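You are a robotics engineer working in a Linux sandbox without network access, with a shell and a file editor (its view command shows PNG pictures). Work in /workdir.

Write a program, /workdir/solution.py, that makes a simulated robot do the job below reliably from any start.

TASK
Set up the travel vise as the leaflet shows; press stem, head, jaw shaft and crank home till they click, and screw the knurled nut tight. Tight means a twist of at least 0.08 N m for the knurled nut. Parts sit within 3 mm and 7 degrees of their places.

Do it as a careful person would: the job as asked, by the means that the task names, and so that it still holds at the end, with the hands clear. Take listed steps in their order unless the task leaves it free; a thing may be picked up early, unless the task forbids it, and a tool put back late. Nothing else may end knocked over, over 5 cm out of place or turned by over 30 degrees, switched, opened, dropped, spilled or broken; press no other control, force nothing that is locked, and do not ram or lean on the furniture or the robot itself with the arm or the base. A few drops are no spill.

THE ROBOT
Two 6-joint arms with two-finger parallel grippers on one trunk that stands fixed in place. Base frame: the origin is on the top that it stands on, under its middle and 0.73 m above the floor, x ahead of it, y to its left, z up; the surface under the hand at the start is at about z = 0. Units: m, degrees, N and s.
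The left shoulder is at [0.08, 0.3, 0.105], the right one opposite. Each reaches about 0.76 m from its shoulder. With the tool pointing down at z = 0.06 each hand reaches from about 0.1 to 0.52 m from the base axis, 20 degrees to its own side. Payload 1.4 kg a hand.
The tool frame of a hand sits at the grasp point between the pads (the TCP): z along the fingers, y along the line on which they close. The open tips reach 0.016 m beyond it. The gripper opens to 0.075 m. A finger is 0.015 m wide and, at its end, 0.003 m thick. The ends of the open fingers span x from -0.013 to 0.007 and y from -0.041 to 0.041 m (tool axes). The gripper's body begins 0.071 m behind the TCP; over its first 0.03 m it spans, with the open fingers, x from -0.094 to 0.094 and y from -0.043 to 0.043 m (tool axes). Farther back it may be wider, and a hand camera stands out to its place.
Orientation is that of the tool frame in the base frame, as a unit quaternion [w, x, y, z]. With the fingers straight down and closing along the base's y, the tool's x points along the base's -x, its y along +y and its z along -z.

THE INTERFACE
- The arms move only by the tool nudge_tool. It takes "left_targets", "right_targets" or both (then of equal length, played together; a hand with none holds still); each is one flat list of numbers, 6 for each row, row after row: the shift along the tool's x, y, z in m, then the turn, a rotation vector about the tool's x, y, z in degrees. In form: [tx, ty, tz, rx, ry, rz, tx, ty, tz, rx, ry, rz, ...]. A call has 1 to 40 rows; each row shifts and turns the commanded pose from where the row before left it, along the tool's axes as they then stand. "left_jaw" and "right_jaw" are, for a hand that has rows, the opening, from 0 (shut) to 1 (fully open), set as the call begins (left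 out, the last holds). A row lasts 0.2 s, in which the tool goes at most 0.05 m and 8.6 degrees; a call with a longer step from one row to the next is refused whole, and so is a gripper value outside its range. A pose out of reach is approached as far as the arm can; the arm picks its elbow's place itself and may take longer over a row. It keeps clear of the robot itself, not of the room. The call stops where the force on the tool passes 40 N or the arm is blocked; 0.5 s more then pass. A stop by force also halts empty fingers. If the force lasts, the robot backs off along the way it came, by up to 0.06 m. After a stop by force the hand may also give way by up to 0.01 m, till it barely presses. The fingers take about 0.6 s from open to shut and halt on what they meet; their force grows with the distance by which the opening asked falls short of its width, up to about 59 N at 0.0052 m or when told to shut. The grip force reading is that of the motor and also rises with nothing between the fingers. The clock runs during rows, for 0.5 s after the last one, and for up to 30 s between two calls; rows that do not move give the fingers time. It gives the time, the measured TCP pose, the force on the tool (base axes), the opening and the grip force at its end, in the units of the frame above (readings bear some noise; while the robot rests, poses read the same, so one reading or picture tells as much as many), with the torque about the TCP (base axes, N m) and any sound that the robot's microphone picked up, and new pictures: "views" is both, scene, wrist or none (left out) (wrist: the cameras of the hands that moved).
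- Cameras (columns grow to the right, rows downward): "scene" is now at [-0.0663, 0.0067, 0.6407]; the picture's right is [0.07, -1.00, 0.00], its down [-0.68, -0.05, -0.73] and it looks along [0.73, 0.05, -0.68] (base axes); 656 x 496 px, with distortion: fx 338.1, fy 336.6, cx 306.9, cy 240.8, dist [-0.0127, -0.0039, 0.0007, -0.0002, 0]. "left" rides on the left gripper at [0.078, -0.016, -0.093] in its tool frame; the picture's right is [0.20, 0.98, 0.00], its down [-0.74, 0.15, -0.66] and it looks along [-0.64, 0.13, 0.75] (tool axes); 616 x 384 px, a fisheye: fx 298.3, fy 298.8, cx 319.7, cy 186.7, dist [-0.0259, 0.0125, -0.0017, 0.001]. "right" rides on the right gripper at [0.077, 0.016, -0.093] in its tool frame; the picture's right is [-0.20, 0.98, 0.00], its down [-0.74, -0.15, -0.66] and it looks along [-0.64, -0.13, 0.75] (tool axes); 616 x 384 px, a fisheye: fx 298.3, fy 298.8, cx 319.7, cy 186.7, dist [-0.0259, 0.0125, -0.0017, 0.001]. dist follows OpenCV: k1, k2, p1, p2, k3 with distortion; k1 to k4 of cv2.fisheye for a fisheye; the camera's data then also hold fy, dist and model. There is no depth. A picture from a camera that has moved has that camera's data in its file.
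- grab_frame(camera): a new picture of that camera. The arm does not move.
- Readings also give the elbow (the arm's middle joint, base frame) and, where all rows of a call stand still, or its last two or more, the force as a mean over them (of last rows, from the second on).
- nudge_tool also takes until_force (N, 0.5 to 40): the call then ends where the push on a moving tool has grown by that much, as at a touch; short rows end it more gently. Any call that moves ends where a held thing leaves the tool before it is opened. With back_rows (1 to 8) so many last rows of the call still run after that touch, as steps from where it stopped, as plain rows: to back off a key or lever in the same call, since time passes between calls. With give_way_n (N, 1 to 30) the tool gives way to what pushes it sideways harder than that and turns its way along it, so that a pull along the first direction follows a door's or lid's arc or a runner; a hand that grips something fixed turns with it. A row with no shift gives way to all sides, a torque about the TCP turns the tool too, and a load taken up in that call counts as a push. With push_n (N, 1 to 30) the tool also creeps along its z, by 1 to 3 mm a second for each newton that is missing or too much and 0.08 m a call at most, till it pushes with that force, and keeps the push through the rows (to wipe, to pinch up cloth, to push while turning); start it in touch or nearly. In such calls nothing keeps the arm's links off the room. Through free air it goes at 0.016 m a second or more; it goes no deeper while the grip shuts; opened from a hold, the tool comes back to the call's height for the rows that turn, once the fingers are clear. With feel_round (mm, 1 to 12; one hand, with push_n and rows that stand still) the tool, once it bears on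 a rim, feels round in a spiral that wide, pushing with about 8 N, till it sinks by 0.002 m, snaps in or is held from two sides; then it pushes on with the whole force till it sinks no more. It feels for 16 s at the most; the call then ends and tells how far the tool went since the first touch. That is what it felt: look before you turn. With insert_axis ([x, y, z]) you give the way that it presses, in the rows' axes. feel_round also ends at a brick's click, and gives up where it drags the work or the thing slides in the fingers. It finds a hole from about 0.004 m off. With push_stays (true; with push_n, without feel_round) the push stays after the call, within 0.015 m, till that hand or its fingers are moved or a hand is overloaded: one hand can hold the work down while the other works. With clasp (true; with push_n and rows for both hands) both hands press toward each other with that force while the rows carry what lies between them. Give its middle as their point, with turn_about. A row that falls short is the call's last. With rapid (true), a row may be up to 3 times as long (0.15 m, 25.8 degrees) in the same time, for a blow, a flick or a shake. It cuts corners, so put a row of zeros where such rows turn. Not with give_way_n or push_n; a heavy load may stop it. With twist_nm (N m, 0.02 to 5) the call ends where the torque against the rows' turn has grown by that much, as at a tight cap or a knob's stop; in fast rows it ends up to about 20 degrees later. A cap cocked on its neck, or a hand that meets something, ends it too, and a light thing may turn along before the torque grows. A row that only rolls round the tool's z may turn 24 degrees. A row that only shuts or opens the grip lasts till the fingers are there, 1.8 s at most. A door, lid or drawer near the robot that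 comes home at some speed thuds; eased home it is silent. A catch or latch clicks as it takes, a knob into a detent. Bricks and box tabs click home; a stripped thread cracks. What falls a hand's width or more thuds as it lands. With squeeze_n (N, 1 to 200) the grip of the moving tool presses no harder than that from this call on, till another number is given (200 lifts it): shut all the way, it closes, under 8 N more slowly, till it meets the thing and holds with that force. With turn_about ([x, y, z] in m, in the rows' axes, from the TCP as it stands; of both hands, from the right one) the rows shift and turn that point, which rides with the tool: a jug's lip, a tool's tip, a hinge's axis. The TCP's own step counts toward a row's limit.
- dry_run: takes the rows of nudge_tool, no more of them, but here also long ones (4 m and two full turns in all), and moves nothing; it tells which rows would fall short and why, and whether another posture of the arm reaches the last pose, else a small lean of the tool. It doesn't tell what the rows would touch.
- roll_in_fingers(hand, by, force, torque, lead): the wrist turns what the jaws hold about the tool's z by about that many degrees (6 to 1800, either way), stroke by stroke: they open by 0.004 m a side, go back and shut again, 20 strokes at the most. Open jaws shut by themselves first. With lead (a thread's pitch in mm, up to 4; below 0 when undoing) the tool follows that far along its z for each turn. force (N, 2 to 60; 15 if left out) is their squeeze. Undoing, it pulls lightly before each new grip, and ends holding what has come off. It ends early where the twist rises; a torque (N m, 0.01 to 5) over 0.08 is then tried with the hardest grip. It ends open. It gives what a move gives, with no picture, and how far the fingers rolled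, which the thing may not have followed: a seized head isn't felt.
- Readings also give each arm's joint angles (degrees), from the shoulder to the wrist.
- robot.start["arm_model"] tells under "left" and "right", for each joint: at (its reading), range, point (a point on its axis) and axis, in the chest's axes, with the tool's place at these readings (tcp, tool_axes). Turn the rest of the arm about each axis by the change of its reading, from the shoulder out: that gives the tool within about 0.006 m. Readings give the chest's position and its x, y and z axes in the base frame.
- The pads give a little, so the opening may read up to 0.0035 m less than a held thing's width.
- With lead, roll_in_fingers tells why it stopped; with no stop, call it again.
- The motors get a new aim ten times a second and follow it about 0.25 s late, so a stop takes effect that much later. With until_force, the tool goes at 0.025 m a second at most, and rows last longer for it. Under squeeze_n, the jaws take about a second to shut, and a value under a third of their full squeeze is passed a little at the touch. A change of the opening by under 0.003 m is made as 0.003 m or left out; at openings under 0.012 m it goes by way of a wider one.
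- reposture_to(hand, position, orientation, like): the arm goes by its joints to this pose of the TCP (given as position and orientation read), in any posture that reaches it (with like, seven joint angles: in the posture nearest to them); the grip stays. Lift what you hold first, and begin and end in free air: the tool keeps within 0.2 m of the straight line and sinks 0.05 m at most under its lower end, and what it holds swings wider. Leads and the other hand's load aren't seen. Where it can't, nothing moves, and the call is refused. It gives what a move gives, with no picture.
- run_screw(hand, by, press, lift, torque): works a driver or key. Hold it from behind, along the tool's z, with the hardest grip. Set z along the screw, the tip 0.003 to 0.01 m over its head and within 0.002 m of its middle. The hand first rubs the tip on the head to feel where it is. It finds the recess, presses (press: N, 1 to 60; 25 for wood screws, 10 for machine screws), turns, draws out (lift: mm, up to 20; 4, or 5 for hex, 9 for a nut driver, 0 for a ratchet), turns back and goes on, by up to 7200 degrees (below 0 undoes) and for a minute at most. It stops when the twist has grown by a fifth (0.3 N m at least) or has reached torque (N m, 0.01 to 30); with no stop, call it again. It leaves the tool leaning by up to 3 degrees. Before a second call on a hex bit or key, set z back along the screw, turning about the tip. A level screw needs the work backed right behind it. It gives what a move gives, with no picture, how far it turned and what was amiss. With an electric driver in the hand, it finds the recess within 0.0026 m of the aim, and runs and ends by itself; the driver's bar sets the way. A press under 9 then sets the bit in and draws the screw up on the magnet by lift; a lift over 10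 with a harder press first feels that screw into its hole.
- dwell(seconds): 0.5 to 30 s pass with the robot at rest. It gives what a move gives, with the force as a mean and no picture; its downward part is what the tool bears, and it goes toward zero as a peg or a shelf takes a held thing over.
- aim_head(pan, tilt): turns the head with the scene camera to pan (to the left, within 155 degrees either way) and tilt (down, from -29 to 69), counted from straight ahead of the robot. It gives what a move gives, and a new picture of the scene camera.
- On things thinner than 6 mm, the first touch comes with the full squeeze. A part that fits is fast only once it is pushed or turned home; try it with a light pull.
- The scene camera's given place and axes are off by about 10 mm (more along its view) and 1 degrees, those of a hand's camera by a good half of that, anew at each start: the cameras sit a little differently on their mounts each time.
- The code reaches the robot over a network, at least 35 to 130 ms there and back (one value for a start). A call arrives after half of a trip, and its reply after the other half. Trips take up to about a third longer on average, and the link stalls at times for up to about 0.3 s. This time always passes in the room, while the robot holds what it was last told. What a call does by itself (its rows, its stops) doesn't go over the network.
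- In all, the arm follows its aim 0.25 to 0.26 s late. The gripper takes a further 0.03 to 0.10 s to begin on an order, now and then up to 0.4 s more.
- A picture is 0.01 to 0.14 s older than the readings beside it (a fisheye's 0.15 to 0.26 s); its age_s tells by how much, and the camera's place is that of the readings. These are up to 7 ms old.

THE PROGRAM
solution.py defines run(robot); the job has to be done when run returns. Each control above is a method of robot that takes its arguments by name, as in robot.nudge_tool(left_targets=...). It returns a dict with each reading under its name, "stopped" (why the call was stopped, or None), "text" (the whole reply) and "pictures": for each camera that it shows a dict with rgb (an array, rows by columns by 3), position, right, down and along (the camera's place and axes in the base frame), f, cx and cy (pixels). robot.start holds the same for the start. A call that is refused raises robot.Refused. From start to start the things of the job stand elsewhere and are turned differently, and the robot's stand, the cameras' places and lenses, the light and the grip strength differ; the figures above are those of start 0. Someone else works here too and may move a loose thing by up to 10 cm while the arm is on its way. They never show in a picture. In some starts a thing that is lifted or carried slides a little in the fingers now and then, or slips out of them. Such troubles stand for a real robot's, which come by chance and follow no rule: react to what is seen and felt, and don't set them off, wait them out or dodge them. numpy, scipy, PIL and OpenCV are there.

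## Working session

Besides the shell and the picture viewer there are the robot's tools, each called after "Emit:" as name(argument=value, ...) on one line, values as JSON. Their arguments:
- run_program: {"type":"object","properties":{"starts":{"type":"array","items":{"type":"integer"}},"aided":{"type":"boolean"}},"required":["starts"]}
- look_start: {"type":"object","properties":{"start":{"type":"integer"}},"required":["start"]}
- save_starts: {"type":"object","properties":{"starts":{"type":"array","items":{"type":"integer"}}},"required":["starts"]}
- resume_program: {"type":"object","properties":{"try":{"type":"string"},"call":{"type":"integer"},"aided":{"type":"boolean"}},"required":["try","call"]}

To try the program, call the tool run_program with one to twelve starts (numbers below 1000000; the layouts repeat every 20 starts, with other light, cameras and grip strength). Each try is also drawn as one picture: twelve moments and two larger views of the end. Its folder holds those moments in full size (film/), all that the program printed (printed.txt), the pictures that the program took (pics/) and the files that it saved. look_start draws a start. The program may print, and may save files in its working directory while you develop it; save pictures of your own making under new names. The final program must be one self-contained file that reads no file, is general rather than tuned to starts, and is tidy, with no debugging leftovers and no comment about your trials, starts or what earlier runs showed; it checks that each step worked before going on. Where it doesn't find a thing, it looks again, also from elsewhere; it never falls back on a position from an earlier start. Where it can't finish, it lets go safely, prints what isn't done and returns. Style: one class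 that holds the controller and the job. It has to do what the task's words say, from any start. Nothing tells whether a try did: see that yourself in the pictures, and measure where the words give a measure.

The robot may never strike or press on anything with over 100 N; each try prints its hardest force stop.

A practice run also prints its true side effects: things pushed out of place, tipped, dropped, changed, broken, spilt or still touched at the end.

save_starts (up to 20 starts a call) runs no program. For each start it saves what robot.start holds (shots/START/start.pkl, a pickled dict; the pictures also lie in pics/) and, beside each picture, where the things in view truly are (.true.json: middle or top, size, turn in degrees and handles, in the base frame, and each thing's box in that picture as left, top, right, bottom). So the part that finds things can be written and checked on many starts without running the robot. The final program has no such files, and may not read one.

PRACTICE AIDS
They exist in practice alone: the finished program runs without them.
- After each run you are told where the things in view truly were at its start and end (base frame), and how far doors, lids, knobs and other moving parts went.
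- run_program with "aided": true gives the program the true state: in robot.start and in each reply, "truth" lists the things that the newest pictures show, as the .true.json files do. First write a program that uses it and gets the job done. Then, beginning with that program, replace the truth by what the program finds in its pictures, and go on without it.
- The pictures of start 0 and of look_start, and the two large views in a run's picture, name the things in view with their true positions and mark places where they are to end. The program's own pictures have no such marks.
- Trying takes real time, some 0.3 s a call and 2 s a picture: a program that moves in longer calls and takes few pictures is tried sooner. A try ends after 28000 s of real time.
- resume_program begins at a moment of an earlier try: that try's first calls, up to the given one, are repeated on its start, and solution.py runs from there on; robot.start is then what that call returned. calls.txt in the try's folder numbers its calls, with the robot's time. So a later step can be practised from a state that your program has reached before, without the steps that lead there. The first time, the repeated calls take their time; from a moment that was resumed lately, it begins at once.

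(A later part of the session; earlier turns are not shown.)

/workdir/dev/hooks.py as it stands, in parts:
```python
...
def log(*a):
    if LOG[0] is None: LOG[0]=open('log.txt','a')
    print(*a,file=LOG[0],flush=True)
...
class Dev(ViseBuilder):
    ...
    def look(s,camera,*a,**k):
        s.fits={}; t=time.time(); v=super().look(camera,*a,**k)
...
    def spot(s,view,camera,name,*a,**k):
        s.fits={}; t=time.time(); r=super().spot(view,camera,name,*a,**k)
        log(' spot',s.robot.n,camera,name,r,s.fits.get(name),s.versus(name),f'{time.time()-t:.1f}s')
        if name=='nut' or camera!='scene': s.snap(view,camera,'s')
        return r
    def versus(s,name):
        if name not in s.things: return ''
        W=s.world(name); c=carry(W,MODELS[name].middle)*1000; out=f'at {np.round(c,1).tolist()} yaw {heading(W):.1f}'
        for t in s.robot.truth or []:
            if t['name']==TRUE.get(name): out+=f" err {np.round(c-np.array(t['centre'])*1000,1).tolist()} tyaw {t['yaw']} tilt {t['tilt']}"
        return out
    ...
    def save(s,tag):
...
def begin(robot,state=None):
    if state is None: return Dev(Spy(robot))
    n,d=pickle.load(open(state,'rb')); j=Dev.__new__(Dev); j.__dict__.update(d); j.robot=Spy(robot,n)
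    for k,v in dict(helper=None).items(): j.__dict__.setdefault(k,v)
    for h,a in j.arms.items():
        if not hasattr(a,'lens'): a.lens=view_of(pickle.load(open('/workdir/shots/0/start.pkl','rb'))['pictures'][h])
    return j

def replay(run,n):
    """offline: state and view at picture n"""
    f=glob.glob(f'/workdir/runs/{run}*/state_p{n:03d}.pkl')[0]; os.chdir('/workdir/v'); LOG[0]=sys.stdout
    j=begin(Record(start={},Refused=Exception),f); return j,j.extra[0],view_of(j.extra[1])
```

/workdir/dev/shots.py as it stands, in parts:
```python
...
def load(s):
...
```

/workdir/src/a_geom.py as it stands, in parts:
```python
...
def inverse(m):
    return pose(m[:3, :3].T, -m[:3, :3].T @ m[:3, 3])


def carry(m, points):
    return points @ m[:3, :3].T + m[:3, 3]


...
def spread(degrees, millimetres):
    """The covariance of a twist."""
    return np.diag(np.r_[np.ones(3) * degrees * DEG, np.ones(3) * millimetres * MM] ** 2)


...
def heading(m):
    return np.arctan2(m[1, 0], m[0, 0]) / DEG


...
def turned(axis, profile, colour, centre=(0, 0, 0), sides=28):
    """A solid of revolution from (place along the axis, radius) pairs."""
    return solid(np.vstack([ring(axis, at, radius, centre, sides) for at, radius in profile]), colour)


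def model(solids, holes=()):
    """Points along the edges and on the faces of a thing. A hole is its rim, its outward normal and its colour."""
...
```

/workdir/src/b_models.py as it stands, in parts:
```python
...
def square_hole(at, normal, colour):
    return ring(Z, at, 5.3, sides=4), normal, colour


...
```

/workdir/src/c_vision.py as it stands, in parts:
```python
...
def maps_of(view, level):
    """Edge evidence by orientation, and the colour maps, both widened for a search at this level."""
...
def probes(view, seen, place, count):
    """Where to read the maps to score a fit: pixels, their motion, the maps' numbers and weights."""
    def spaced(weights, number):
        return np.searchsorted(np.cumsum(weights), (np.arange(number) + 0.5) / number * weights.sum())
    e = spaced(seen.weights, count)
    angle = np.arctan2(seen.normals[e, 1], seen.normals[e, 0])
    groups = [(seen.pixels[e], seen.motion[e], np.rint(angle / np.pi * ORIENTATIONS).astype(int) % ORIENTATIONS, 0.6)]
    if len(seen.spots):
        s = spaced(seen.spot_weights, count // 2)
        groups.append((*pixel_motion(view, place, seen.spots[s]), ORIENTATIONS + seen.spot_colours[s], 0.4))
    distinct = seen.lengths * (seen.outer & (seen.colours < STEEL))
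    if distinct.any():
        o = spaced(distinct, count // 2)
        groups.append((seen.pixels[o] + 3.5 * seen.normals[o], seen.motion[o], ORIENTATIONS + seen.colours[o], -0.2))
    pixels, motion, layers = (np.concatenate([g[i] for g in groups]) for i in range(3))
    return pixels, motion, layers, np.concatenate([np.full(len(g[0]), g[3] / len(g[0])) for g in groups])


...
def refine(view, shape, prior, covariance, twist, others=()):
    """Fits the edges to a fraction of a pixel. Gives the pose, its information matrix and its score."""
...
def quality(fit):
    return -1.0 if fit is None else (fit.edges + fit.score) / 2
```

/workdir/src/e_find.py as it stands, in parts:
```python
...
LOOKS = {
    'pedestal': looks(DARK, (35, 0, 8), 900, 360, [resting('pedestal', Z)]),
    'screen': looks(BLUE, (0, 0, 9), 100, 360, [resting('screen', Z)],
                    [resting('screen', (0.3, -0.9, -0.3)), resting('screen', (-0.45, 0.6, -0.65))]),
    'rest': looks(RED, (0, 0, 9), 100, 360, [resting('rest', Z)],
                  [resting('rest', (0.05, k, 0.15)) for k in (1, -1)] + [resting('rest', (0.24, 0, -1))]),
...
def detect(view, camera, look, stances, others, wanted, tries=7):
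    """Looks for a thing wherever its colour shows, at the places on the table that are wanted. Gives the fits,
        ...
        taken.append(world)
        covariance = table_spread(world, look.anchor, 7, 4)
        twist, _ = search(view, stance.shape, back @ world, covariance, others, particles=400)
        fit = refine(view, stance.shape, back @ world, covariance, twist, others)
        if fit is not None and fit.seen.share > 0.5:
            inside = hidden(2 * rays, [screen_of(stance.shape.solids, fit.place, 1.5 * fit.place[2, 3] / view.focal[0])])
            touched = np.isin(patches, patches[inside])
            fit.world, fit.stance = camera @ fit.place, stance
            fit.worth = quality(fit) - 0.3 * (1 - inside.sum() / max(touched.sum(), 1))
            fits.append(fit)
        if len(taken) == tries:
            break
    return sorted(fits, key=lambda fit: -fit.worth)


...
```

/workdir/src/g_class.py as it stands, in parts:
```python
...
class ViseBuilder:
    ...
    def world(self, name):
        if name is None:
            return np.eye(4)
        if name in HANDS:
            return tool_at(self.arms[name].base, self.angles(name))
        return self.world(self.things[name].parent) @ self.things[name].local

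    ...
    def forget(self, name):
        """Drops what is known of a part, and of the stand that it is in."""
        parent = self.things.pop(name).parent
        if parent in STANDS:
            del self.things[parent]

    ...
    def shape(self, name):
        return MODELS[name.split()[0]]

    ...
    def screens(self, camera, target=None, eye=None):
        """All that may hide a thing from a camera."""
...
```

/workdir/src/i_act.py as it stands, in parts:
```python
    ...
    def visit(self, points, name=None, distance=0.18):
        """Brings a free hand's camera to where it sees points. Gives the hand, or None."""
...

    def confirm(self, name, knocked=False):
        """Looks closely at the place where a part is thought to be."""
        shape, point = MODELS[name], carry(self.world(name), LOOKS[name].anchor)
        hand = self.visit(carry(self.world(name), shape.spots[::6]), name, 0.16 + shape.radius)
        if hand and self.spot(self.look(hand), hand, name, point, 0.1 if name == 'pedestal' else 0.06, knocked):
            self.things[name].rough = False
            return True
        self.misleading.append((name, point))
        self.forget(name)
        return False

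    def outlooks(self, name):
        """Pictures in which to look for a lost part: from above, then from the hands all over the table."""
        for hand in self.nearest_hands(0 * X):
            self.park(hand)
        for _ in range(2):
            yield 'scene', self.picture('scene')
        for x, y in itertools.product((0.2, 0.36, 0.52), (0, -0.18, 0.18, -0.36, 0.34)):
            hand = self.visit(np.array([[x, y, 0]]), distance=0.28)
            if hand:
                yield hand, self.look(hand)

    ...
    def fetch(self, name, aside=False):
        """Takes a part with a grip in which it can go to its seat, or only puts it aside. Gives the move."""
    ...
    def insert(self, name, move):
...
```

```bash
cd /workdir; cat dev/hooks.py dev/env.py dev/last.sh dev/m.py dev/t11.py solution.py; ls runs
```

```text
"""dev wrappers: logging, overlays, checkpoints"""
exec(open("/workdir/dev/env.py").read())
import os
def fmt(t): return np.round(np.asarray(t)*np.r_[[57.3]*3,[1000]*3],1).tolist()
LOG=[None]
def log(*a):
    if LOG[0] is None: LOG[0]=open('log.txt','a')
    print(*a,file=LOG[0],flush=True)
class Spy:
    def __init__(s,r,n=0): s.r=r; s.n=n; s.start=r.start; s.Refused=r.Refused; s.truth=r.start.get('truth'); s.t=0
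    def __getattr__(s,k):
        f=getattr(s.r,k)
        def g(**kw):
            rep=f(**kw)
            if k!='dry_run' or True: s.n+=1
            if rep.get('truth') and rep.get('pictures'): s.truth=rep['truth']
            s.t=rep.get('t',s.t); s.last=rep
            extra=[l for l in rep['text'].split('\n') if any(w in l.lower() for w in('sound','click','thud','reach','stopp','slip','roll','crack','heard','left the'))]
            if extra or rep.get('stopped'): log('   #',s.n,k,rep.get('stopped'),' | '.join(extra)[:400])
            return rep
        return g
class Dev(ViseBuilder):
    npic=0
    def picture(s,c):
        v=super().picture(c); v.n=s.robot.n; s.dump(f'p{v.n:03d}',(c,s.robot.last['pictures'][c])); return v
    def absorb(s,name,eye,fit):
        s.fits=getattr(s,'fits',{}); tw=to_twist(inverse(s.world(name))@s.world(eye)@fit.place); s.fits[name]=f"{name[:4]} {quality(fit)*100:.0f}"; b=inverse(s.world(eye))@s.world(name)@shift(s.shape(name).middle if name not in HANDS else 0*X)
        super().absorb(name,eye,fit); g=gap(b,inverse(s.world(eye))@s.world(name)@shift(s.shape(name).middle if name not in HANDS else 0*X))
        if g[0]>.0005 or g[1]>.7: s.fits[name]+=f' d{g[0]*1000:.1f},{g[1]:.1f}'
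    def snap(s,view,camera,tag=''):
        im=cv2.resize(gam(view.rgb[...,::-1],.8),None,fx=2,fy=2,interpolation=cv2.INTER_CUBIC); back=inverse(s.world(EYES[camera]))
        for n in s.bodies():
            o=outline(view,s.shape(n),back@s.world(n),s.screens(camera,n)); st=getattr(view,'seen',{}).get(n)
            for p in o.pixels: cv2.circle(im,tuple(np.rint((p*2+.5)*16).astype(int)),10,{True:(0,255,0),False:(0,0,255),None:(255,0,255)}[st],-1,cv2.LINE_AA,4)
        if view.fisheye: im=im[::-1,::-1]
        cv2.imwrite(f'o{s.robot.n:03d}_{camera}{tag}.jpg',im)
    def look(s,camera,*a,**k):
        s.fits={}; t=time.time(); v=super().look(camera,*a,**k)
        log(' look',s.robot.n,camera[0],'; '.join(s.fits.values()),'MISS' if False in v.seen.values() else '',[n for n,x in v.seen.items() if x is False] or ''); s.snap(v,camera); return v
    def spot(s,view,camera,name,*a,**k):
        s.fits={}; t=time.time(); r=super().spot(view,camera,name,*a,**k)
        log(' spot',s.robot.n,camera,name,r,s.fits.get(name),s.versus(name),f'{time.time()-t:.1f}s')
        if name=='nut' or camera!='scene': s.snap(view,camera,'s')
        return r
    def versus(s,name):
        if name not in s.things: return ''
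        W=s.world(name); c=carry(W,MODELS[name].middle)*1000; out=f'at {np.round(c,1).tolist()} yaw {heading(W):.1f}'
        for t in s.robot.truth or []:
            if t['name']==TRUE.get(name): out+=f" err {np.round(c-np.array(t['centre'])*1000,1).tolist()} tyaw {t['yaw']} tilt {t['tilt']}"
        return out
    def route(s,hand,goal,o):
        t=time.time(); p=super().route(hand,goal,o)
        if p is None or time.time()-t>2: log(' route',hand,p and len(p),f'{time.time()-t:.1f}s')
        return p
    def report(s,name,seat,depth,tag=''):
        d,a=s.standoff(name,seat); f=FITS[name]; a=carry(inverse(s.world(f.parent)@seat)@s.world(name),f.mouth)-f.mouth; a=a[np.abs(f.way)<.5]; r=to_twist(inverse(s.world(f.parent)@seat)@s.world(name))[:3]/DEG
        log(f'  {s.robot.n} {tag} at {d*1000:.1f} side {np.round(a*1000,1).tolist()} rot {np.round(r,1).tolist()}')
    trace=None
    def push(s,hand,tool,force,*a):
        super().push(hand,tool,force,*a)
        if s.trace: s.trace.append(f'{s.standoff(*s.trace[0])[0]*1000:.1f}'+(f'/{np.linalg.norm(force):.0f}N' if np.linalg.norm(force)>.4 else ''))
    def traced(s,f,name,seat,*a):
        s.trace=[(name,seat)]
        try: return f(name,seat,*a)
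        finally:
            t=s.trace[1:]; s.trace=None; s.report(name,seat,0,f.__name__+' '+' '.join(t if len(t)<14 or f.__name__=='press' else t[:3]+['..']+t[-9:]))
    def feed(s,*a): return s.traced(super().feed,*a)
    def press(s,*a): return s.traced(super().press,*a)
    def plan(s,name,*a):
        t=time.time(); m=super().plan(name,*a); T=s.world(name)@GRIPS[name].poses[m.grip]
        log('PLAN',name,m.hand,'grip',m.grip,'seat',m.seat,f'cost {m.cost:.1f} open {m.opening*1000:.0f} q',np.round(angles_for(s.arms[m.hand].base,T)/DEG).tolist(),'->',np.round(angles_for(s.arms[m.hand].base,m.place@GRIPS[name].poses[m.grip])/DEG).tolist(),np.round(m.place[:3,3]*1000).tolist(),f'{time.time()-t:.1f}s'); return m
    def set_jaw(s,hand,o,**k):
        n=s.held(hand); super().set_jaw(hand,o,**k)
        if o==0: log(' jaw',s.robot.n,hand,f'{o*1000:.0f} -> {s.arms[hand].opening*1000:.1f}',s.now[hand+'_grasp_force'])
    def settle(s,hand,tool,*a,**k):
        n=s.robot.n; super().settle(hand,tool,*a,**k); m=to_twist(inverse(tool)@s.world(hand))
        if np.linalg.norm(m[3:])>0.002: log(' settle',n,s.robot.n,fmt(m))
    def dump(s,tag,extra=None):
        d={k:v for k,v in s.__dict__.items() if k!='robot'}; d['now']={k:v for k,v in s.now.items() if k!='pictures'}; d['extra']=extra
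        for a in s.arms.values(): a.lens=Record(**{k:getattr(a.lens,k) for k in('focal','centre','dist','fisheye','size')}) if s.robot.n>2 else a.lens
        pickle.dump((s.robot.n,d),open(f'state_{tag}.pkl','wb'))
    def save(s,tag):
        s.dump(tag); log('== checkpoint',tag,'call',s.robot.n,'t',s.robot.t,'offs',[np.round(a.offset/DEG,1).tolist() for a in s.arms.values()])
def begin(robot,state=None):
    if state is None: return Dev(Spy(robot))
    n,d=pickle.load(open(state,'rb')); j=Dev.__new__(Dev); j.__dict__.update(d); j.robot=Spy(robot,n)
    for k,v in dict(helper=None).items(): j.__dict__.setdefault(k,v)
    for h,a in j.arms.items():
        if not hasattr(a,'lens'): a.lens=view_of(pickle.load(open('/workdir/shots/0/start.pkl','rb'))['pictures'][h])
    return j

def replay(run,n):
    """offline: state and view at picture n"""
    f=glob.glob(f'/workdir/runs/{run}*/state_p{n:03d}.pkl')[0]; os.chdir('/workdir/v'); LOG[0]=sys.stdout
    j=begin(Record(start={},Refused=Exception),f); return j,j.extra[0],view_of(j.extra[1])
import os; os.environ["OMP_NUM_THREADS"]=os.environ["OPENBLAS_NUM_THREADS"]="1"
import sys,pickle,json,time,glob; sys.path.insert(0,'/workdir/dev')
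from show import tile,gam
SRC=''.join(open(f).read() for f in sorted(glob.glob('/workdir/src/[a-y]_*.py')))
_f=f'/tmp/src_{__import__("zlib").crc32(SRC.encode())}.py'; open(_f,'w').write(SRC); exec(compile(SRC,_f,'exec'))
np.set_printoptions(precision=2,suppress=True,linewidth=170)
def overlay(view,items,zoom=4,pad=12,size=None,g=.75,others=()):
    S=[outline(view,s,p,others) for s,p in items]; px=np.vstack([s.pixels for s in S])
    if len(px)==0: return np.zeros((size[1],size[0],3),np.uint8) if size else None
    lo=px.min(0)-pad;hi=px.max(0)+pad
    if size: zoom=min(size[0]/(hi-lo)[0],size[1]/(hi-lo)[1],8); wh=np.array(size)
    else: wh=((hi-lo)*zoom).astype(int)
    c=(lo+hi)/2; sg=-1 if view.fisheye else 1
    A=np.c_[np.eye(2)*zoom*sg,wh/2-c*zoom*sg]
    im=cv2.warpAffine(gam(view.rgb[...,::-1],g),A,tuple(int(x) for x in wh),flags=cv2.INTER_CUBIC)
    for s in S:
        for p,o in zip(s.pixels,s.outer): cv2.circle(im,tuple(np.rint((A@np.r_[p,1])*16).astype(int)),14,(0,255,0) if o else (255,0,255),-1,cv2.LINE_AA,4)
    return im
TRUE={'pedestal':'vise pedestal','stem':'square stem','sleeve':'brass sleeve','rest':'bobbin rest','screen':'sight screen','head':'vise head','shaft':'jaw shaft','crank':'rotary crank','nut':'knurled nut'}
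def true_pose(n,t):
    R=turn(Z,t['yaw'])
    if n=='head': R=R@turn(Z,180)@turn(X,-90)
    if n=='shaft': R=R@turn(Z,180)
    if n=='crank': R=R@turn(Z,90)@turn(X,-90)@turn(X,-7.1)
    return shift(t['centre'])@R@shift(-MODELS[n].middle)
#!/bin/bash
cd /workdir/runs; d=$(ls -d * | tail -1); echo $d $(date +%H:%M); grep -v "^ spot 2 scene" $d/log.txt | cut -c1-${1:-260}
"""montage: m.py run n n n ... (overlay numbers)"""
import sys,glob,cv2,numpy as np
import os
if os.path.exists('/workdir/v/a.jpg'): os.remove('/workdir/v/a.jpg')
d=glob.glob(f'/workdir/runs/{sys.argv[1]}*')[0]; ims=[]
for n in sys.argv[2:]:
    f=sorted(glob.glob(f'{d}/o{int(n):03d}_*.jpg'))
    if not f: continue
    f=f[-1]; im=cv2.imread(f)
    if 'scene' in f: im=cv2.resize(im,(1016,768))[:,108:908]
    else: im=im[:,216:1016]
    im=cv2.resize(im,(600,576),interpolation=cv2.INTER_AREA); cv2.putText(im,n,(5,20),0,.7,(0,255,255),2); ims.append(im)
c=min(3,len(ims)) if len(ims)!=4 else 2
while len(ims)%c: ims.append(ims[0]*0)
cv2.imwrite('/workdir/v/a.jpg',np.vstack([np.hstack(ims[i:i+c]) for i in range(0,len(ims),c)]))
from shots import *
class R: pass
def world_of(s):
    st,W=load(s); r=R(); r.start=st; j=ViseBuilder(r)
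    for h in HANDS: j.arms[h].q=j.arms[h].aim=PARKED[h]
    for n in LOOKS: j.lay(n,W[n],1,1)
    T={t['name']:t for t in json.load(open(f'/workdir/shots/{s}/pics/000_scene.true.json'))['things']}
    c=W['cradle'][:3,3]
    for k in(0,1): j.attach(f'leaflet {k}',None,shift([c[0]+.225,c[1]+.55*k,0]),spread(1,1))
    return j
if __name__=='__main__':
  for s in map(int,sys.argv[1:]):
    j=world_of(s); out=f'{s}:'
    def show(n,m,t): return f" {n[:3]}{m.hand[0].upper()}{'' if m.seat is not None else '>'}{m.cost:.1f}"+(f'({t:.0f}s)' if t>3 else '')
    for n in LOOKS:
        if n!='pedestal' and distance_to(WORK_ROOM,j.site,np.c_[carry(j.world(n),LOAD_BALLS[n][:,:3]),LOAD_BALLS[n][:,3]])<0:
            t=time.time()
            try: m=j.plan(n,True); j.lay(n,m.place,1,1); out+=show(n,m,time.time()-t)
            except RuntimeError as e: out+=f' {n}!!'
    out+=' |'
    for n in ['pedestal',*FITS]:
        for k in range(4):
            t=time.time()
            try: m=j.plan(n)
            except RuntimeError as e: out+=f' {n}!!({time.time()-t:.0f}s)'; break
            out+=show(n,m,time.time()-t)
            if m.seat is not None: break
            j.lay(n,m.place,1,1)
        if n=='pedestal': j.lay(n,j.site,1,1)
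        else: j.attach(n,FITS[n].parent,FITS[n].seats[0],spread(1,1))
        j.done.append(n)
    print(out,flush=True)
import sys; sys.path.insert(0,'/workdir/dev')
from hooks import *
def run(robot):
    j=begin(robot,'/workdir/runs/017_start0/state_rest.pkl')
    try:
        for name in ('screen','head'):
            m=j.fetch(name); j.move=m; j.save(name+'held')
            j.insert(name,m); j.done.append(name); j.save(name)
    except Exception:
        import traceback; log(traceback.format_exc())
002_start1
003_start0
004_start0
005_start0
005_start15
005_start7
005_start8
006_start0
007_start0
008_start0
009_start0
010_start0
011_start0
012_start0
013_start0
014_start0
015_start0
016_start0
017_start0
018_start0
```

```bash
cd /workdir; sed -i 's/dict(helper=None)/dict(helper=None,steady_aim=None,clicked=set())/' dev/hooks.py; grep -n setdefault dev/hooks.py
```

```text
87:    for k,v in dict(helper=None,steady_aim=None,clicked=set()).items(): j.__dict__.setdefault(k,v)
```

Emit:
resume_program(try="runs/017_start0", call=310)

```text
start 0: the program ran to its end; ended at 552 s after 125 calls; force stops 0; side effects: none; picture: runs/019_start0/film.png
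truly, at the start (base frame, m): vise pedestal middle [0.458, -0.019, 0.016], turned -177.0 degrees; brass sleeve middle [0.467, 0.079, 0.018], turned -114.0 degrees; bobbin rest middle [0.292, 0.137, 0.023], turned 70.0 degrees; sight screen middle [0.45, -0.23, 0.033], turned 129.0 degrees; square stem middle [0.485, 0.17, 0.06], turned -90.0 degrees; vise head middle [0.345, -0.186, 0.011], turned -93.0 degrees; jaw shaft middle [0.305, -0.03, 0.024], turned 90.0 degrees; rotary crank middle [0.421, 0.211, 0.008], turned 131.0 degrees; knurled nut middle [0.373, -0.12, 0.007], turned -169.0 degrees; sun gear middle [0.39, 0.315, 0.021], turned -80.0 degrees; crank knob middle [0.318, 0.312, 0.01], turned -90.0 degrees; planet gear middle [0.475, 0.325, 0.006], turned -67.0 degrees; planet gear middle [0.405, 0.39, 0.006], turned -44.0 degrees; crank arm middle [0.314, 0.397, 0.009], turned -102.0 degrees; planet gear middle [0.485, 0.405, 0.006], turned -90.0 degrees; pin cap middle [0.303, 0.49, 0.006], turned -90.0 degrees
truly, at the end (base frame, m): vise pedestal middle [0.179, -0.073, 0.016], turned -88.0 degrees; brass sleeve middle [0.178, -0.038, 0.05], turned -178.0 degrees; bobbin rest middle [0.179, -0.102, 0.089], turned -88.0 degrees; sight screen middle [0.198, -0.094, 0.113], turned -88.0 degrees; square stem middle [0.178, -0.038, 0.066], turned -178.0 degrees; vise head middle [0.294, -0.136, 0.011], turned -42.0 degrees; jaw shaft middle [0.305, -0.03, 0.024], turned 90.0 degrees; rotary crank middle [0.421, 0.211, 0.008], turned 131.0 degrees; knurled nut middle [0.373, -0.12, 0.007], turned -169.0 degrees; sun gear middle [0.39, 0.315, 0.021], turned -80.0 degrees; planet gear middle [0.475, 0.325, 0.006], turned -67.0 degrees; planet gear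 middle [0.405, 0.39, 0.006], turned -44.0 degrees; planet gear middle [0.485, 0.405, 0.006], turned -90.0 degrees; crank knob middle [0.318, 0.312, 0.01], turned -90.0 degrees; crank arm middle [0.314, 0.397, 0.009], turned -102.0 degrees; pin cap middle [0.303, 0.49, 0.006], turned -90.0 degrees
```

```bash
cd /workdir; dev/last.sh
```

```text
019_start0 00:02
 look 312 r   
 spot 312 right screen True scre 76 d5.7,0.3 at [446.1, -230.3, 32.4] yaw 128.6 0.2s
PLAN screen right grip 33 seat 0 cost 0.0 open 46 q [7.0, 34.0, 83.0, 52.0, 107.0, 57.0] -> [66.0, -5.0, 115.0, 53.0, 81.0, -24.0] [170.0, -37.0, 81.0] 0.0s
 look 316 r scre 83 d1.5,0.3  
 look 319 r scre 83 d1.8,0.2  
 jaw 322 right 0 -> 21.3 59.3
 look 324 r scre 82 d0.6,0.5  
== checkpoint screenheld call 324 t 341.1 offs [[-0.5, 0.6, 0.0, 1.9, -2.8, -1.9], [0.3, 0.1, -0.1, 1.1, 1.0, -0.9]]
 look 333 r scre 83; pede 89 d4.2,0.8; rest 83; slee 68 d0.7,0.2  
 look 334 l pede 88 d3.3,0.5; rest 78 d1.4,0.8; stem 74 d0.7,0.6; slee 76  
 look 341 r scre 79; pede 88 d1.1,0.3; rest 80; slee 71  
 look 342 l pede 87; rest 79; stem 77; slee 76  
  356 feed 42.5 42.5/1N 42.3/2N 42.2/3N 42.3/4N at 42.3 side [-1.0, 0.4] rot [-1.7, 1.1, 1.7]
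 look 357 r scre 82; pede 87; rest 84; stem 58 d0.6,0.3; slee 62  
 look 365 r scre 83; pede 87 d0.7,0.2; rest 85; slee 67 MISS ['stem']
 look 366 l pede 88; rest 79; stem 77; slee 79  
 look 369 r scre 82; pede 87; rest 83; slee 71  
 look 370 l pede 88; rest 79; stem 77; slee 79  
  379 feed 41.3 38.9/1N 36.4/0N 33.3 at 33.3 side [0.8, -0.1] rot [0.3, -0.1, -0.2]
 look 380 r scre 81; pede 90 d0.6,0.1; rest 81; stem 61; slee 65  
  390 feed 28.0 21.9 17.3 12.9 9.1 5.2 3.0 2.9 2.8/1N at 2.8 side [0.3, 0.4] rot [0.6, 0.8, -0.3]
 look 395 r scre 82 d3.5,3.1; pede 88 d1.7,0.3; rest 77; stem 70; slee 69  
  395 left True at 3.1 side [1.1, 0.4] rot [-0.7, 2.9, -0.1]
== checkpoint screen call 395 t 422.7 offs [[-0.7, 0.9, -0.3, 2.1, -2.9, -2.1], [0.3, 0.1, -0.2, 1.7, 1.0, -1.0]]
 look 397 r scre 77 d1.0,0.3  
 spot 397 right head False None at [340.3, -183.7, 11.0] yaw 86.2 0.6s
 spot 399 scene head False None  4.2s
 spot 400 scene head False None  4.2s
 look 402 l pede 89 d2.3,0.3; rest 72; stem 62; slee 82  
 spot 402 left head True head 79 d0.6,0.0 at [287.2, -136.4, 11.0] yaw 137.7 4.7s
 look 404 r   
 spot 404 right head False None at [287.2, -136.4, 11.0] yaw 137.7 0.5s
 look 406 r   
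 spot 406 right head False None  2.4s
 look 408 l   
 spot 408 left head False None  4.4s
 look 410 r   
 spot 410 right head False None  2.2s
 look 414 r   
 spot 414 right head False None  0.6s
 look 417 l   
 spot 417 left head False None  7.2s
 look 419 r   
 spot 419 right head False None  5.0s
 look 421 l   
 spot 421 left head False None  2.4s
 look 423 r   
 spot 423 right head False None  1.7s
 look 425 l   
 spot 425 left head False None  0.3s
 look 427 l   
 spot 427 left head False None  2.1s
 look 429 r   
 spot 429 right head False None  3.2s
 look 431 l   
 spot 431 left head False None  0.7s
 look 433 r   
 spot 433 right head False None  1.5s
 look 435 l   
 spot 435 left head False None  0.0s
Traceback (most recent call last):
  File "solution.py", line 7, in run
    m=j.fetch(name); j.move=m; j.save(name+'held')
  File "/tmp/src_1977584148.py", line 1541, in fetch
    self.find(name)
    ~~~~~~~~~^^^^^^
  File "/tmp/src_1977584148.py", line 1465, in find
    raise RuntimeError(f'the {name} was not found')
RuntimeError: the head was not found
```

```bash
cd /workdir; python dev/m.py 019 334 370 395 397 402 404
```

```text
(no output)
```

View /workdir/v/a.jpg

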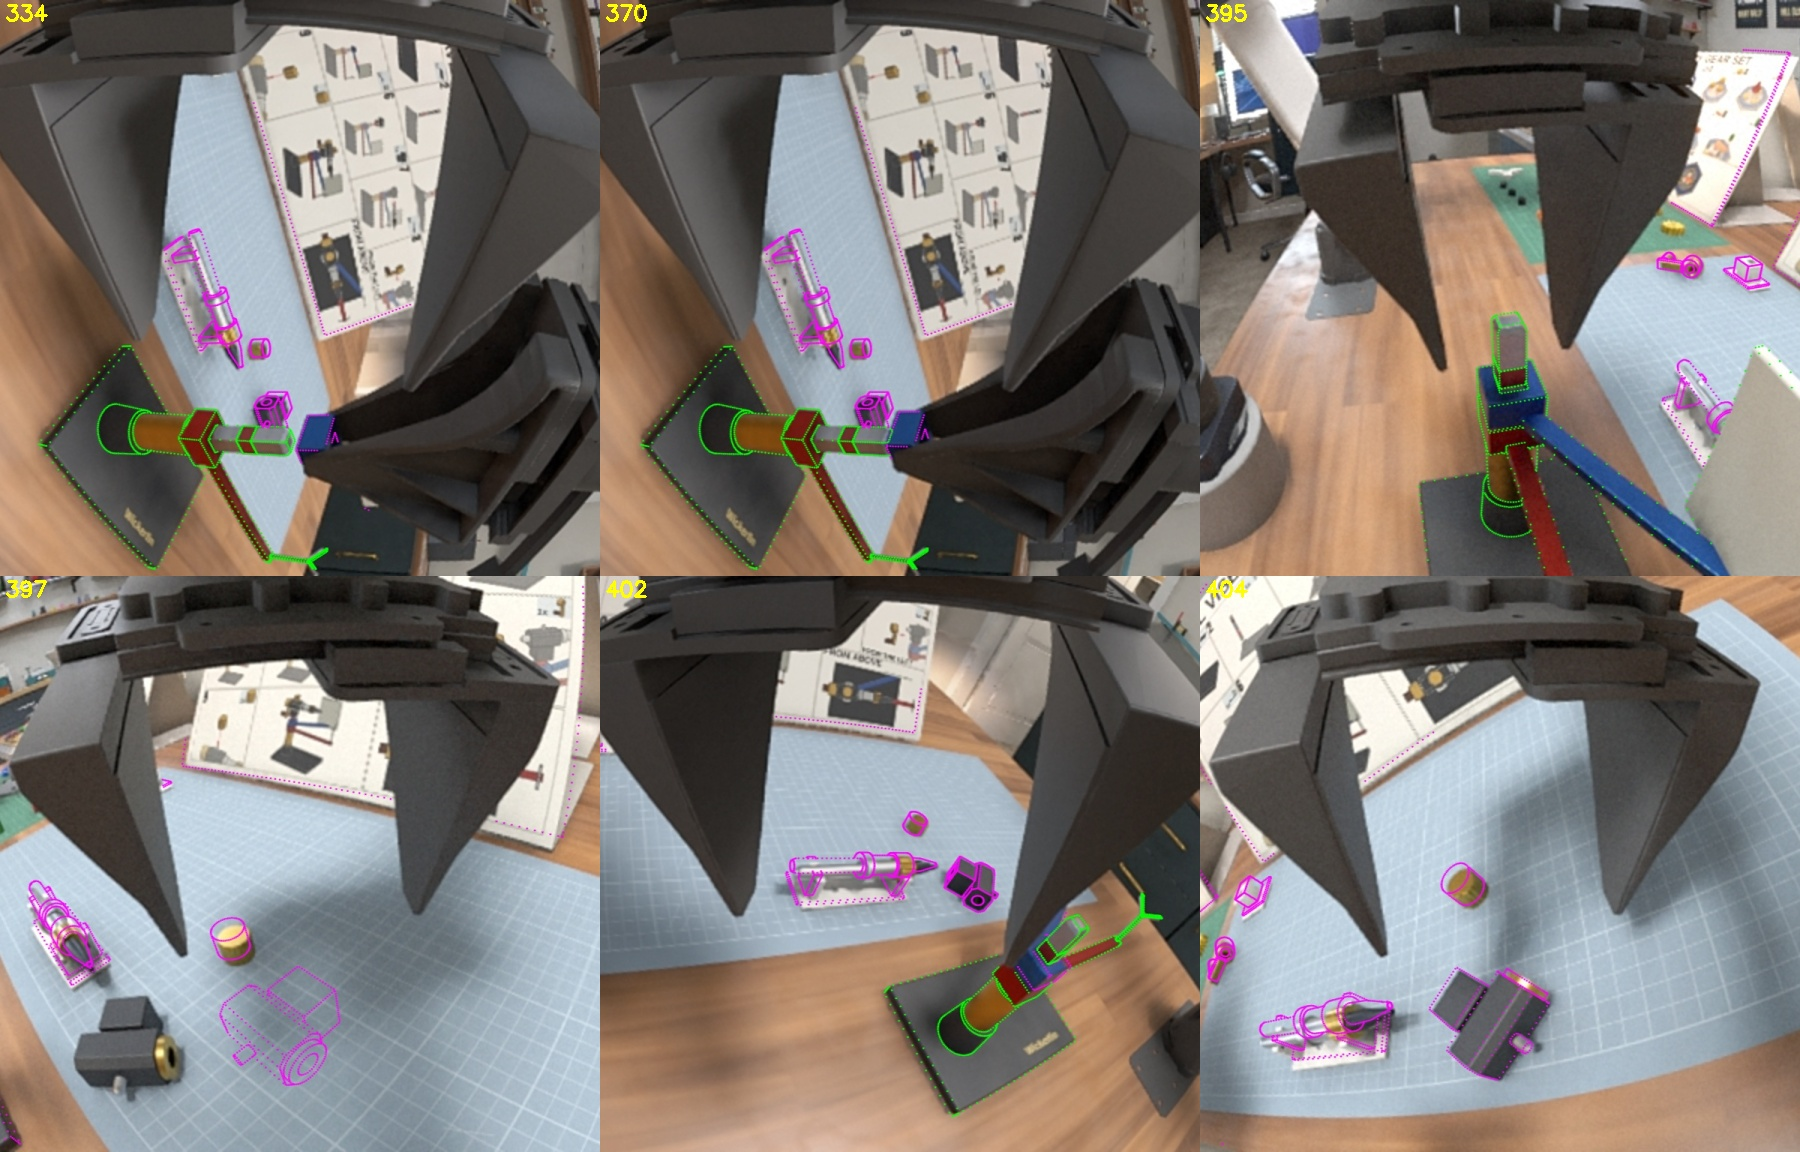

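```bash
cd /workdir; cat > dev/t14.py <<'E'
from hooks import *
j,c,v=replay('019',404)
name='head'; look=LOOKS[name]; p=carry(j.world(name),look.anchor)
fits=detect(v,j.world(EYES[c]),look,look.stances,j.screens(c,name),lambda P: np.linalg.norm(P-p[:2],axis=1)<.06,8)
for f in fits: print(f'{f.worth:.2f} {f.edges:.2f} {f.score:.2f} {f.seen.share:.2f}',f.world[:3,3]*1000,heading(f.world))
m=maps_of(v,0)[ORIENTATIONS+DARK]
j2,c2,v2=replay('019',399)
m2=maps_of(v2,0)[ORIENTATIONS+DARK]
a=np.hstack([v.rgb[...,::-1],np.dstack([m]*3)*255])[::-1,::-1]
b=np.hstack([v2.rgb[...,::-1],np.dstack([m2]*3)*255])
cv2.imwrite('/workdir/v/a.jpg',np.vstack([np.pad(a,((0,0),(0,b.shape[1]-a.shape[1]),(0,0))),b]))
E
python dev/t14.py
```

```text
0.56 0.74 0.85 1.00 [ 282.15 -139.78   10.19] 138.5929686221129
0.50 0.68 0.80 1.00 [ 282.09 -139.79   10.24] -41.515559076937045
0.19 0.27 0.60 1.00 [ 284.93 -129.05    8.48] -151.4644872235682
0.16 0.23 0.56 1.00 [ 290.17 -138.24   11.71] -108.11737323979152
0.15 0.31 0.48 1.00 [ 278.55 -149.55   25.29] 138.523905202178
0.13 0.22 0.53 1.00 [ 284.47 -129.44    9.99] 28.41749129865799
0.11 0.28 0.43 1.00 [ 279.66 -153.     26.07] -47.71385483468086
-0.11 0.12 0.21 1.00 [ 318.14 -150.01   10.39] -4.091455588659342[ WARN:0@1.791] global loadsave.cpp:1063 imwrite_ Unsupported depth image for selected encoder is fallbacked to CV_8U.
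```

View /workdir/v/a.jpg

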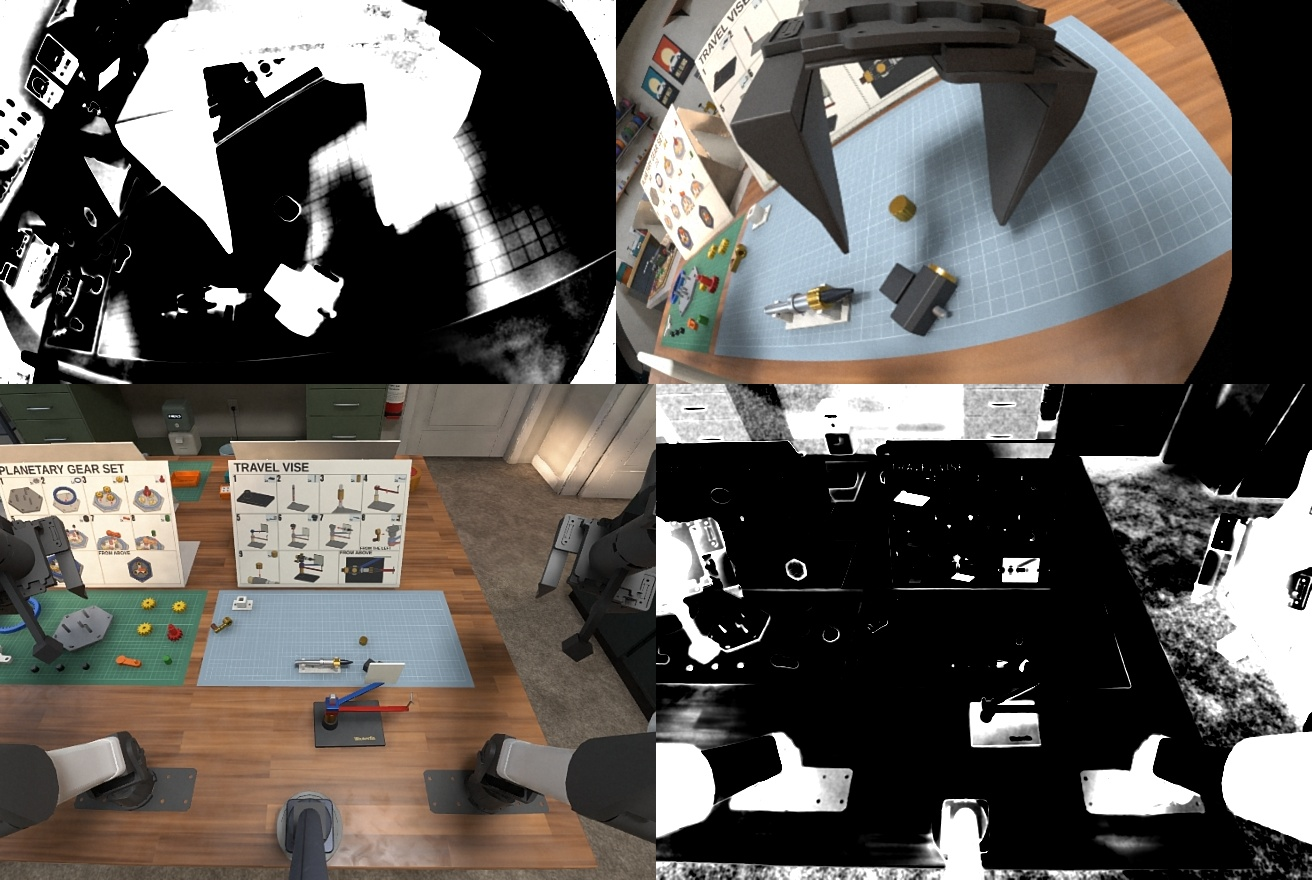

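```bash
cd /workdir; cat dev/t9.py dev/t10.py dev/shots.py; python - <<'E'
import json
d=json.load(open('/workdir/shots/0/pics/000_scene.true.json'))
for t in d['things'][:9]: print({k:t[k] for k in t if k!='box'})
E
```

```text
from shots import *
S,FIT=pickle.load(open('/workdir/v/col.pkl','rb'))
for s in map(int,sys.argv[1:]):
    st,W=load(s); v=view_of(st['pictures']['scene']); C=inverse(v.read); oth=[]
    for h,y in(('left',.3),('right',-.3)):
        base=np.array([.06,y,0]); T=pose(Rotation.from_quat(np.roll(st[h+'_orientation'],-1)).as_matrix(),st[h+'_position'])
        F=chain(base,angles_for(base,T))
        oth+=[screen_of(so,C@F[k],.004) for k,so in LINKS[h].items()]+[screen_of(FINGERS[k],C@F[6]@shift([0,k*.0375,0]),.008) for k in(1,-1)]
    oth.append(screen_of(MAST,C,.01)); out=[];t0=time.time(); base_o=list(oth)
    for n,L in LOOKS.items():
        fits=detect(v,v.read,L,L.stances,oth,in_region)
        Wt=v.read@inverse(FIT[s])@W[n] if n in W else np.eye(4); L0=L
        sh=outline(v,MODELS[n],C@Wt,base_o).share
        e=[(np.linalg.norm(unit(carry(C@f.world,L.anchor))-unit(carry(C@Wt,L.anchor)))*.75,gap(f.world,Wt)[1]) for f in fits]
        good=[f.worth for f,x in zip(fits,e) if x[0]<.02]; bad=[f.worth for f,x in zip(fits,e) if x[0]>=.02]
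        ok=bool(fits) and e[0][0]<.02
        out.append(f"{n[:4]}{'' if ok else '!!'} {max(good,default=0):.2f}/{max(bad,default=0):.2f}"+(f" a{e[0][1]:.0f}" if ok and e[0][1]>12 and n not in('nut','sleeve','stem') else '')+(f' v{sh:.1f}' if sh<.9 else ''))
        if ok: oth.append(screen_of(fits[0].stance.shape.solids,fits[0].place,.003))
    print(s,f'{time.time()-t0:.0f}s',' | '.join(out),flush=True)
from shots import *
st,W=load(0)
print(np.array(st['arm_model']['left']['range'])[JOINTS].tolist(), np.array(st['arm_model']['right']['range'])[JOINTS].tolist())
print({n:len(g.poses) for n,g in GRIPS.items()}, {n:len(b) for n,b in LOAD_BALLS.items()}, len(hand_balls('left',.03)))
tiles=[]
COL=[(60,60,60),(40,160,200),(40,40,200),(200,80,40),(150,150,150),(230,230,230),(30,70,120)]
for s in range(20):
    st,W=load(s); im=np.full((290,480,3),200,np.uint8)
    P=lambda p:np.c_[240-p[:,1]*450,285-p[:,0]*450].astype(np.int32)
    T={}
    for c in('scene','left','right'):
        for t in json.load(open(f'/workdir/shots/{s}/pics/000_{c}.true.json'))['things']: T[t['name']]=t
    for k,t in T.items():
        if k not in TRUE.values(): cv2.circle(im,tuple(P(np.array([t['centre']]))[0]),int(max(t['size'][:2])*225),(0,150,0),1)
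    for n,w in W.items():
        for so in MODELS[n].solids: cv2.fillConvexPoly(im,cv2.convexHull(P(carry(w,so.corners))),COL[so.colour])
    site=shift([.17,-.04,0])@turn(Z,-90)
    cv2.polylines(im,[cv2.convexHull(P(carry(site,MODELS['pedestal'].corners)))],True,(255,0,255))
    for y in(.3,-.3): cv2.circle(im,tuple(P(np.array([[.06,y]]))[0]),22,(0,0,0),1)
    cv2.putText(im,f"{s} h{T.get('vise head',{}).get('tilt')} c{T.get('rotary crank',{}).get('tilt')} miss {[n for n in TRUE if n not in W]}",(3,14),0,.45,(0,0,0))
    im[-1]=0; im[:,-1]=0
    tiles.append(im)
cv2.imwrite('/workdir/v/lay.png',np.vstack([np.hstack(tiles[i:i+4]) for i in range(0,20,4)]))
from env import *
def load(s):
    st=pickle.load(open(f'/workdir/shots/{s}/start.pkl','rb')); T={}
    for c in('scene','left','right'):
        for t in json.load(open(f'/workdir/shots/{s}/pics/000_{c}.true.json'))['things']: T[t['name']]=t
    W={n:true_pose(n,T[k]) for n,k in TRUE.items() if k in T}
    if 'stem' in W: W['holder']=W['stem']
    if 'shaft' in W: W['cradle']=W['shaft']
    return st,W
{'name': 'vise pedestal', 'centre': [0.458, -0.019, 0.016], 'size': [0.13, 0.09, 0.032], 'yaw': -177.0, 'tilt': 0, 'foot_top_z': [0.0, 0.032]}
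{'name': 'brass sleeve', 'centre': [0.467, 0.079, 0.018], 'size': [0.022, 0.022, 0.036], 'yaw': -114.0, 'tilt': 0, 'foot_top_z': [0.0, 0.036]}
{'name': 'bobbin rest', 'centre': [0.292, 0.137, 0.023], 'size': [0.149, 0.025, 0.045], 'yaw': 70.0, 'tilt': 0, 'foot_top_z': [0.0, 0.046]}
{'name': 'sight screen', 'centre': [0.45, -0.23, 0.033], 'size': [0.133, 0.059, 0.066], 'yaw': 129.0, 'tilt': 0, 'foot_top_z': [0.0, 0.066]}
{'name': 'square stem', 'centre': [0.485, 0.17, 0.06], 'size': [0.01, 0.01, 0.112], 'yaw': -90.0, 'tilt': 0, 'foot_top_z': [0.004, 0.116]}
{'name': 'vise head', 'centre': [0.345, -0.186, 0.011], 'size': [0.038, 0.022, 0.046], 'yaw': -93.0, 'tilt': 90, 'foot_top_z': [0.0, 0.022]}
{'name': 'jaw shaft', 'centre': [0.305, -0.03, 0.024], 'size': [0.018, 0.018, 0.121], 'yaw': 90.0, 'tilt': 90, 'foot_top_z': [0.015, 0.033]}
{'name': 'rotary crank', 'centre': [0.421, 0.211, 0.008], 'size': [0.048, 0.02, 0.024], 'yaw': 131.0, 'tilt': 90, 'foot_top_z': [-0.004, 0.021]}
{'name': 'knurled nut', 'centre': [0.373, -0.12, 0.007], 'size': [0.018, 0.018, 0.014], 'yaw': -169.0, 'tilt': 0, 'foot_top_z': [0.0, 0.014]}
```

```bash
cd /workdir; python - <<'E'
import re
p='src/c_vision.py'; s=open(p).read()
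s=s.replace("""    distinct = seen.lengths""","""    distinct = seen.lengths""")
s=s.replace("""        s = spaced(seen.spot_weights, count // 2)
""","""        shares = np.bincount(seen.spot_colours, seen.spot_weights)[seen.spot_colours]
        s = spaced(seen.spot_weights / np.sqrt(shares), count // 2)
""")
open(p,'w').write(s)
p='src/e_find.py'; s=open(p).read()
s=s.replace("""            fit.worth = quality(fit) - 0.3 * (1 - inside.sum() / max(touched.sum(), 1))
""","""            shadowy = view.fisheye and look.colour == DARK
            fit.worth = quality(fit) - (0.1 if shadowy else 0.3) * (1 - inside.sum() / max(touched.sum(), 1))
""")
open(p,'w').write(s)
p='src/i_act.py'; s=open(p).read()
old=s[s.index("    def confirm("):s.index("    def outlooks(")]
new='''    def confirm(self, name, knocked=False):
        """Looks closely at the place where a part is thought to be, and follows it if it lies farther off."""
        shape, first = MODELS[name], carry(self.world(name), LOOKS[name].anchor)
        for _ in range(3):
            point = carry(self.world(name), LOOKS[name].anchor)
            hand = self.visit(carry(self.world(name), shape.spots[::6]), name, 0.16 + shape.radius)
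            view = hand and self.look(hand)
            if not (hand and any(self.spot(view, hand, name, point, reach, knocked) for reach in (0.06, 0.17))):
                break
            if np.linalg.norm(carry(self.world(name), LOOKS[name].anchor) - point) < 0.04:
                self.things[name].rough = False
                return True
        self.misleading.append((name, first))
        self.forget(name)
        return False

'''
s=s.replace(old,new); open(p,'w').write(s)
E
python dev/t14.py 2>/dev/null | head -3; cat > dev/t15.py <<'E'
from hooks import *
for run,n,name in (('019',319,'screen'),('019',324,'screen'),('019',341,'screen'),('019',395,'screen'),('019',334,'rest'),('019',395,'rest')):
    j,c,v=replay(run,n); out=''
    j.look(c,name,view=v)
    for h in (12,12.5,13,13.5,14,14.5,15):
        col=BLUE if name=='screen' else RED
        sh=model([turned(Z,[(0,11),(h,11)],col,sides=4)]+MODELS[name].solids[1:],[square_hole(h,Z,col),square_hole(0,-Z,col)])
        pr=inverse(j.world(EYES[c]))@j.world(name)
        f=refine(v,sh,pr,spread(1,1),np.zeros(6),j.screens(c,name))
        out+=f' {h}:{f.edges:.3f}'
    print(run,n,name,out)
E
python dev/t15.py | grep -v look; python dev/t9.py 0 1 2 3 4 5 2>&1 | cut -c1-250
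```

```text
0.71 0.74 0.85 1.00 [ 282.15 -139.77   10.18] 138.58355471147874
0.63 0.68 0.75 1.00 [ 282.09 -139.79   10.25] -41.5132019897049
0.32 0.26 0.54 1.00 [ 284.79 -129.24    8.59] -151.73080036640394
019 319 screen  12:0.748 12.5:0.763 13:0.758 13.5:0.735 14:0.704 14.5:0.687 15:0.677
019 324 screen  12:0.757 12.5:0.774 13:0.756 13.5:0.731 14:0.714 14.5:0.705 15:0.695
019 341 screen  12:0.703 12.5:0.714 13:0.708 13.5:0.709 14:0.678 14.5:0.654 15:0.651
019 395 screen  12:0.739 12.5:0.752 13:0.757 13.5:0.733 14:0.722 14.5:0.704 15:0.707
019 334 rest  12:0.745 12.5:0.754 13:0.748 13.5:0.731 14:0.711 14.5:0.688 15:0.674
019 395 rest  12:0.639 12.5:0.645 13:0.647 13.5:0.662 14:0.661 14.5:0.673 15:0.662
0 8s pede 0.79/0.56 | scre 0.69/0.00 | rest 0.73/0.52 | shaf 0.64/0.28 | stem 0.67/0.42 | head 0.70/0.42 | cran 0.75/0.47 a15 | slee 0.72/0.45 | nut 0.85/0.71
1 9s pede 0.88/0.52 v0.8 | scre 0.75/0.12 | rest 0.74/0.44 | shaf 0.60/0.35 | stem 0.57/0.30 | head 0.66/0.34 | cran 0.70/0.31 a16 | slee 0.49/0.40 v0.7 | nut 0.87/0.71
2 8s pede 0.88/0.56 | scre 0.76/0.41 | rest 0.71/0.47 | shaf 0.55/0.41 | stem 0.66/0.18 | head 0.73/0.23 a180 | cran 0.69/0.52 a14 | slee 0.66/0.42 | nut 0.81/0.74
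3 8s pede 0.87/0.58 | scre 0.80/0.28 | rest 0.77/0.44 | shaf 0.59/0.46 | stem 0.63/0.25 | head 0.73/0.21 | cran 0.73/0.59 a15 | slee 0.72/0.37 | nut 0.81/0.79
4 7s pede 0.87/0.59 | scre 0.76/0.40 | rest 0.73/0.53 | shaf 0.63/0.38 | stem 0.60/0.36 | head 0.69/0.27 a180 | cran 0.66/0.52 a14 | slee 0.79/0.33 | nut 0.82/0.67
5 9s pede 0.87/0.56 | scre 0.72/0.22 | rest 0.76/0.57 | shaf 0.55/0.43 | stem 0.62/0.27 | head 0.70/0.36 a180 | cran 0.76/0.62 a15 | slee 0.65/0.42 | nut!! 0.70/0.72
```

```bash
cd /workdir; cat > dev/mk.py <<'E'
"""mk.py RUN TAG step step ... : writes a dev driver that resumes from a checkpoint"""
import sys,glob,pickle
sys.path.insert(0,'/workdir/dev')
run,tag,*steps=sys.argv[1:]
f=glob.glob(f'/workdir/runs/{run}*/state_{tag}.pkl')[0]
body=''.join(f'        {s}\n' for s in steps)
open('/workdir/solution.py','w').write(f'''import sys; sys.path.insert(0,'/workdir/dev')
from hooks import *
def run(robot):
    j=begin(robot,'{f}')
    def do(name):
        m=j.fetch(name); j.move=m; j.save(name+'held'); ins(name)
    def ins(name):
        j.insert(name,j.move); j.done.append(name); log(j.versus(name)); j.save(name)
    try:
{body}    except Exception:
        import traceback; log(traceback.format_exc())
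''')
from hooks import *
print(f.split('/state')[0].replace('/workdir/',''),'call',pickle.load(open(f,'rb'))[0])
E
python dev/mk.py 019 screen "do('head')"
```

```text
runs/019_start0 call 395
```

Emit:
resume_program(try="runs/019_start0", call=395, aided=true)

```text
start 0: the program ran to its end; ended at 542 s after 85 calls; force stops 0; side effects: tv head is still touched; picture: runs/020_start0/film.png
truly, at the start (base frame, m): vise pedestal middle [0.458, -0.019, 0.016], turned -177.0 degrees; brass sleeve middle [0.467, 0.079, 0.018], turned -114.0 degrees; bobbin rest middle [0.292, 0.137, 0.023], turned 70.0 degrees; sight screen middle [0.45, -0.23, 0.033], turned 129.0 degrees; square stem middle [0.485, 0.17, 0.06], turned -90.0 degrees; vise head middle [0.345, -0.186, 0.011], turned -93.0 degrees; jaw shaft middle [0.305, -0.03, 0.024], turned 90.0 degrees; rotary crank middle [0.421, 0.211, 0.008], turned 131.0 degrees; knurled nut middle [0.373, -0.12, 0.007], turned -169.0 degrees; sun gear middle [0.39, 0.315, 0.021], turned -80.0 degrees; crank knob middle [0.318, 0.312, 0.01], turned -90.0 degrees; planet gear middle [0.475, 0.325, 0.006], turned -67.0 degrees; planet gear middle [0.405, 0.39, 0.006], turned -44.0 degrees; crank arm middle [0.314, 0.397, 0.009], turned -102.0 degrees; planet gear middle [0.485, 0.405, 0.006], turned -90.0 degrees; pin cap middle [0.303, 0.49, 0.006], turned -90.0 degrees
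truly, at the end (base frame, m): vise pedestal middle [0.179, -0.073, 0.016], turned -88.0 degrees; brass sleeve middle [0.178, -0.038, 0.05], turned -178.0 degrees; bobbin rest middle [0.179, -0.102, 0.089], turned -88.0 degrees; sight screen middle [0.198, -0.094, 0.113], turned -88.0 degrees; square stem middle [0.178, -0.038, 0.066], turned -178.0 degrees; vise head middle [0.18, -0.038, 0.16], turned 92.0 degrees; jaw shaft middle [0.305, -0.03, 0.024], turned 90.0 degrees; rotary crank middle [0.421, 0.211, 0.008], turned 131.0 degrees; knurled nut middle [0.373, -0.12, 0.007], turned -169.0 degrees; crank knob middle [0.318, 0.312, 0.01], turned -90.0 degrees; sun gear middle [0.39, 0.315, 0.021], turned -80.0 degrees
```

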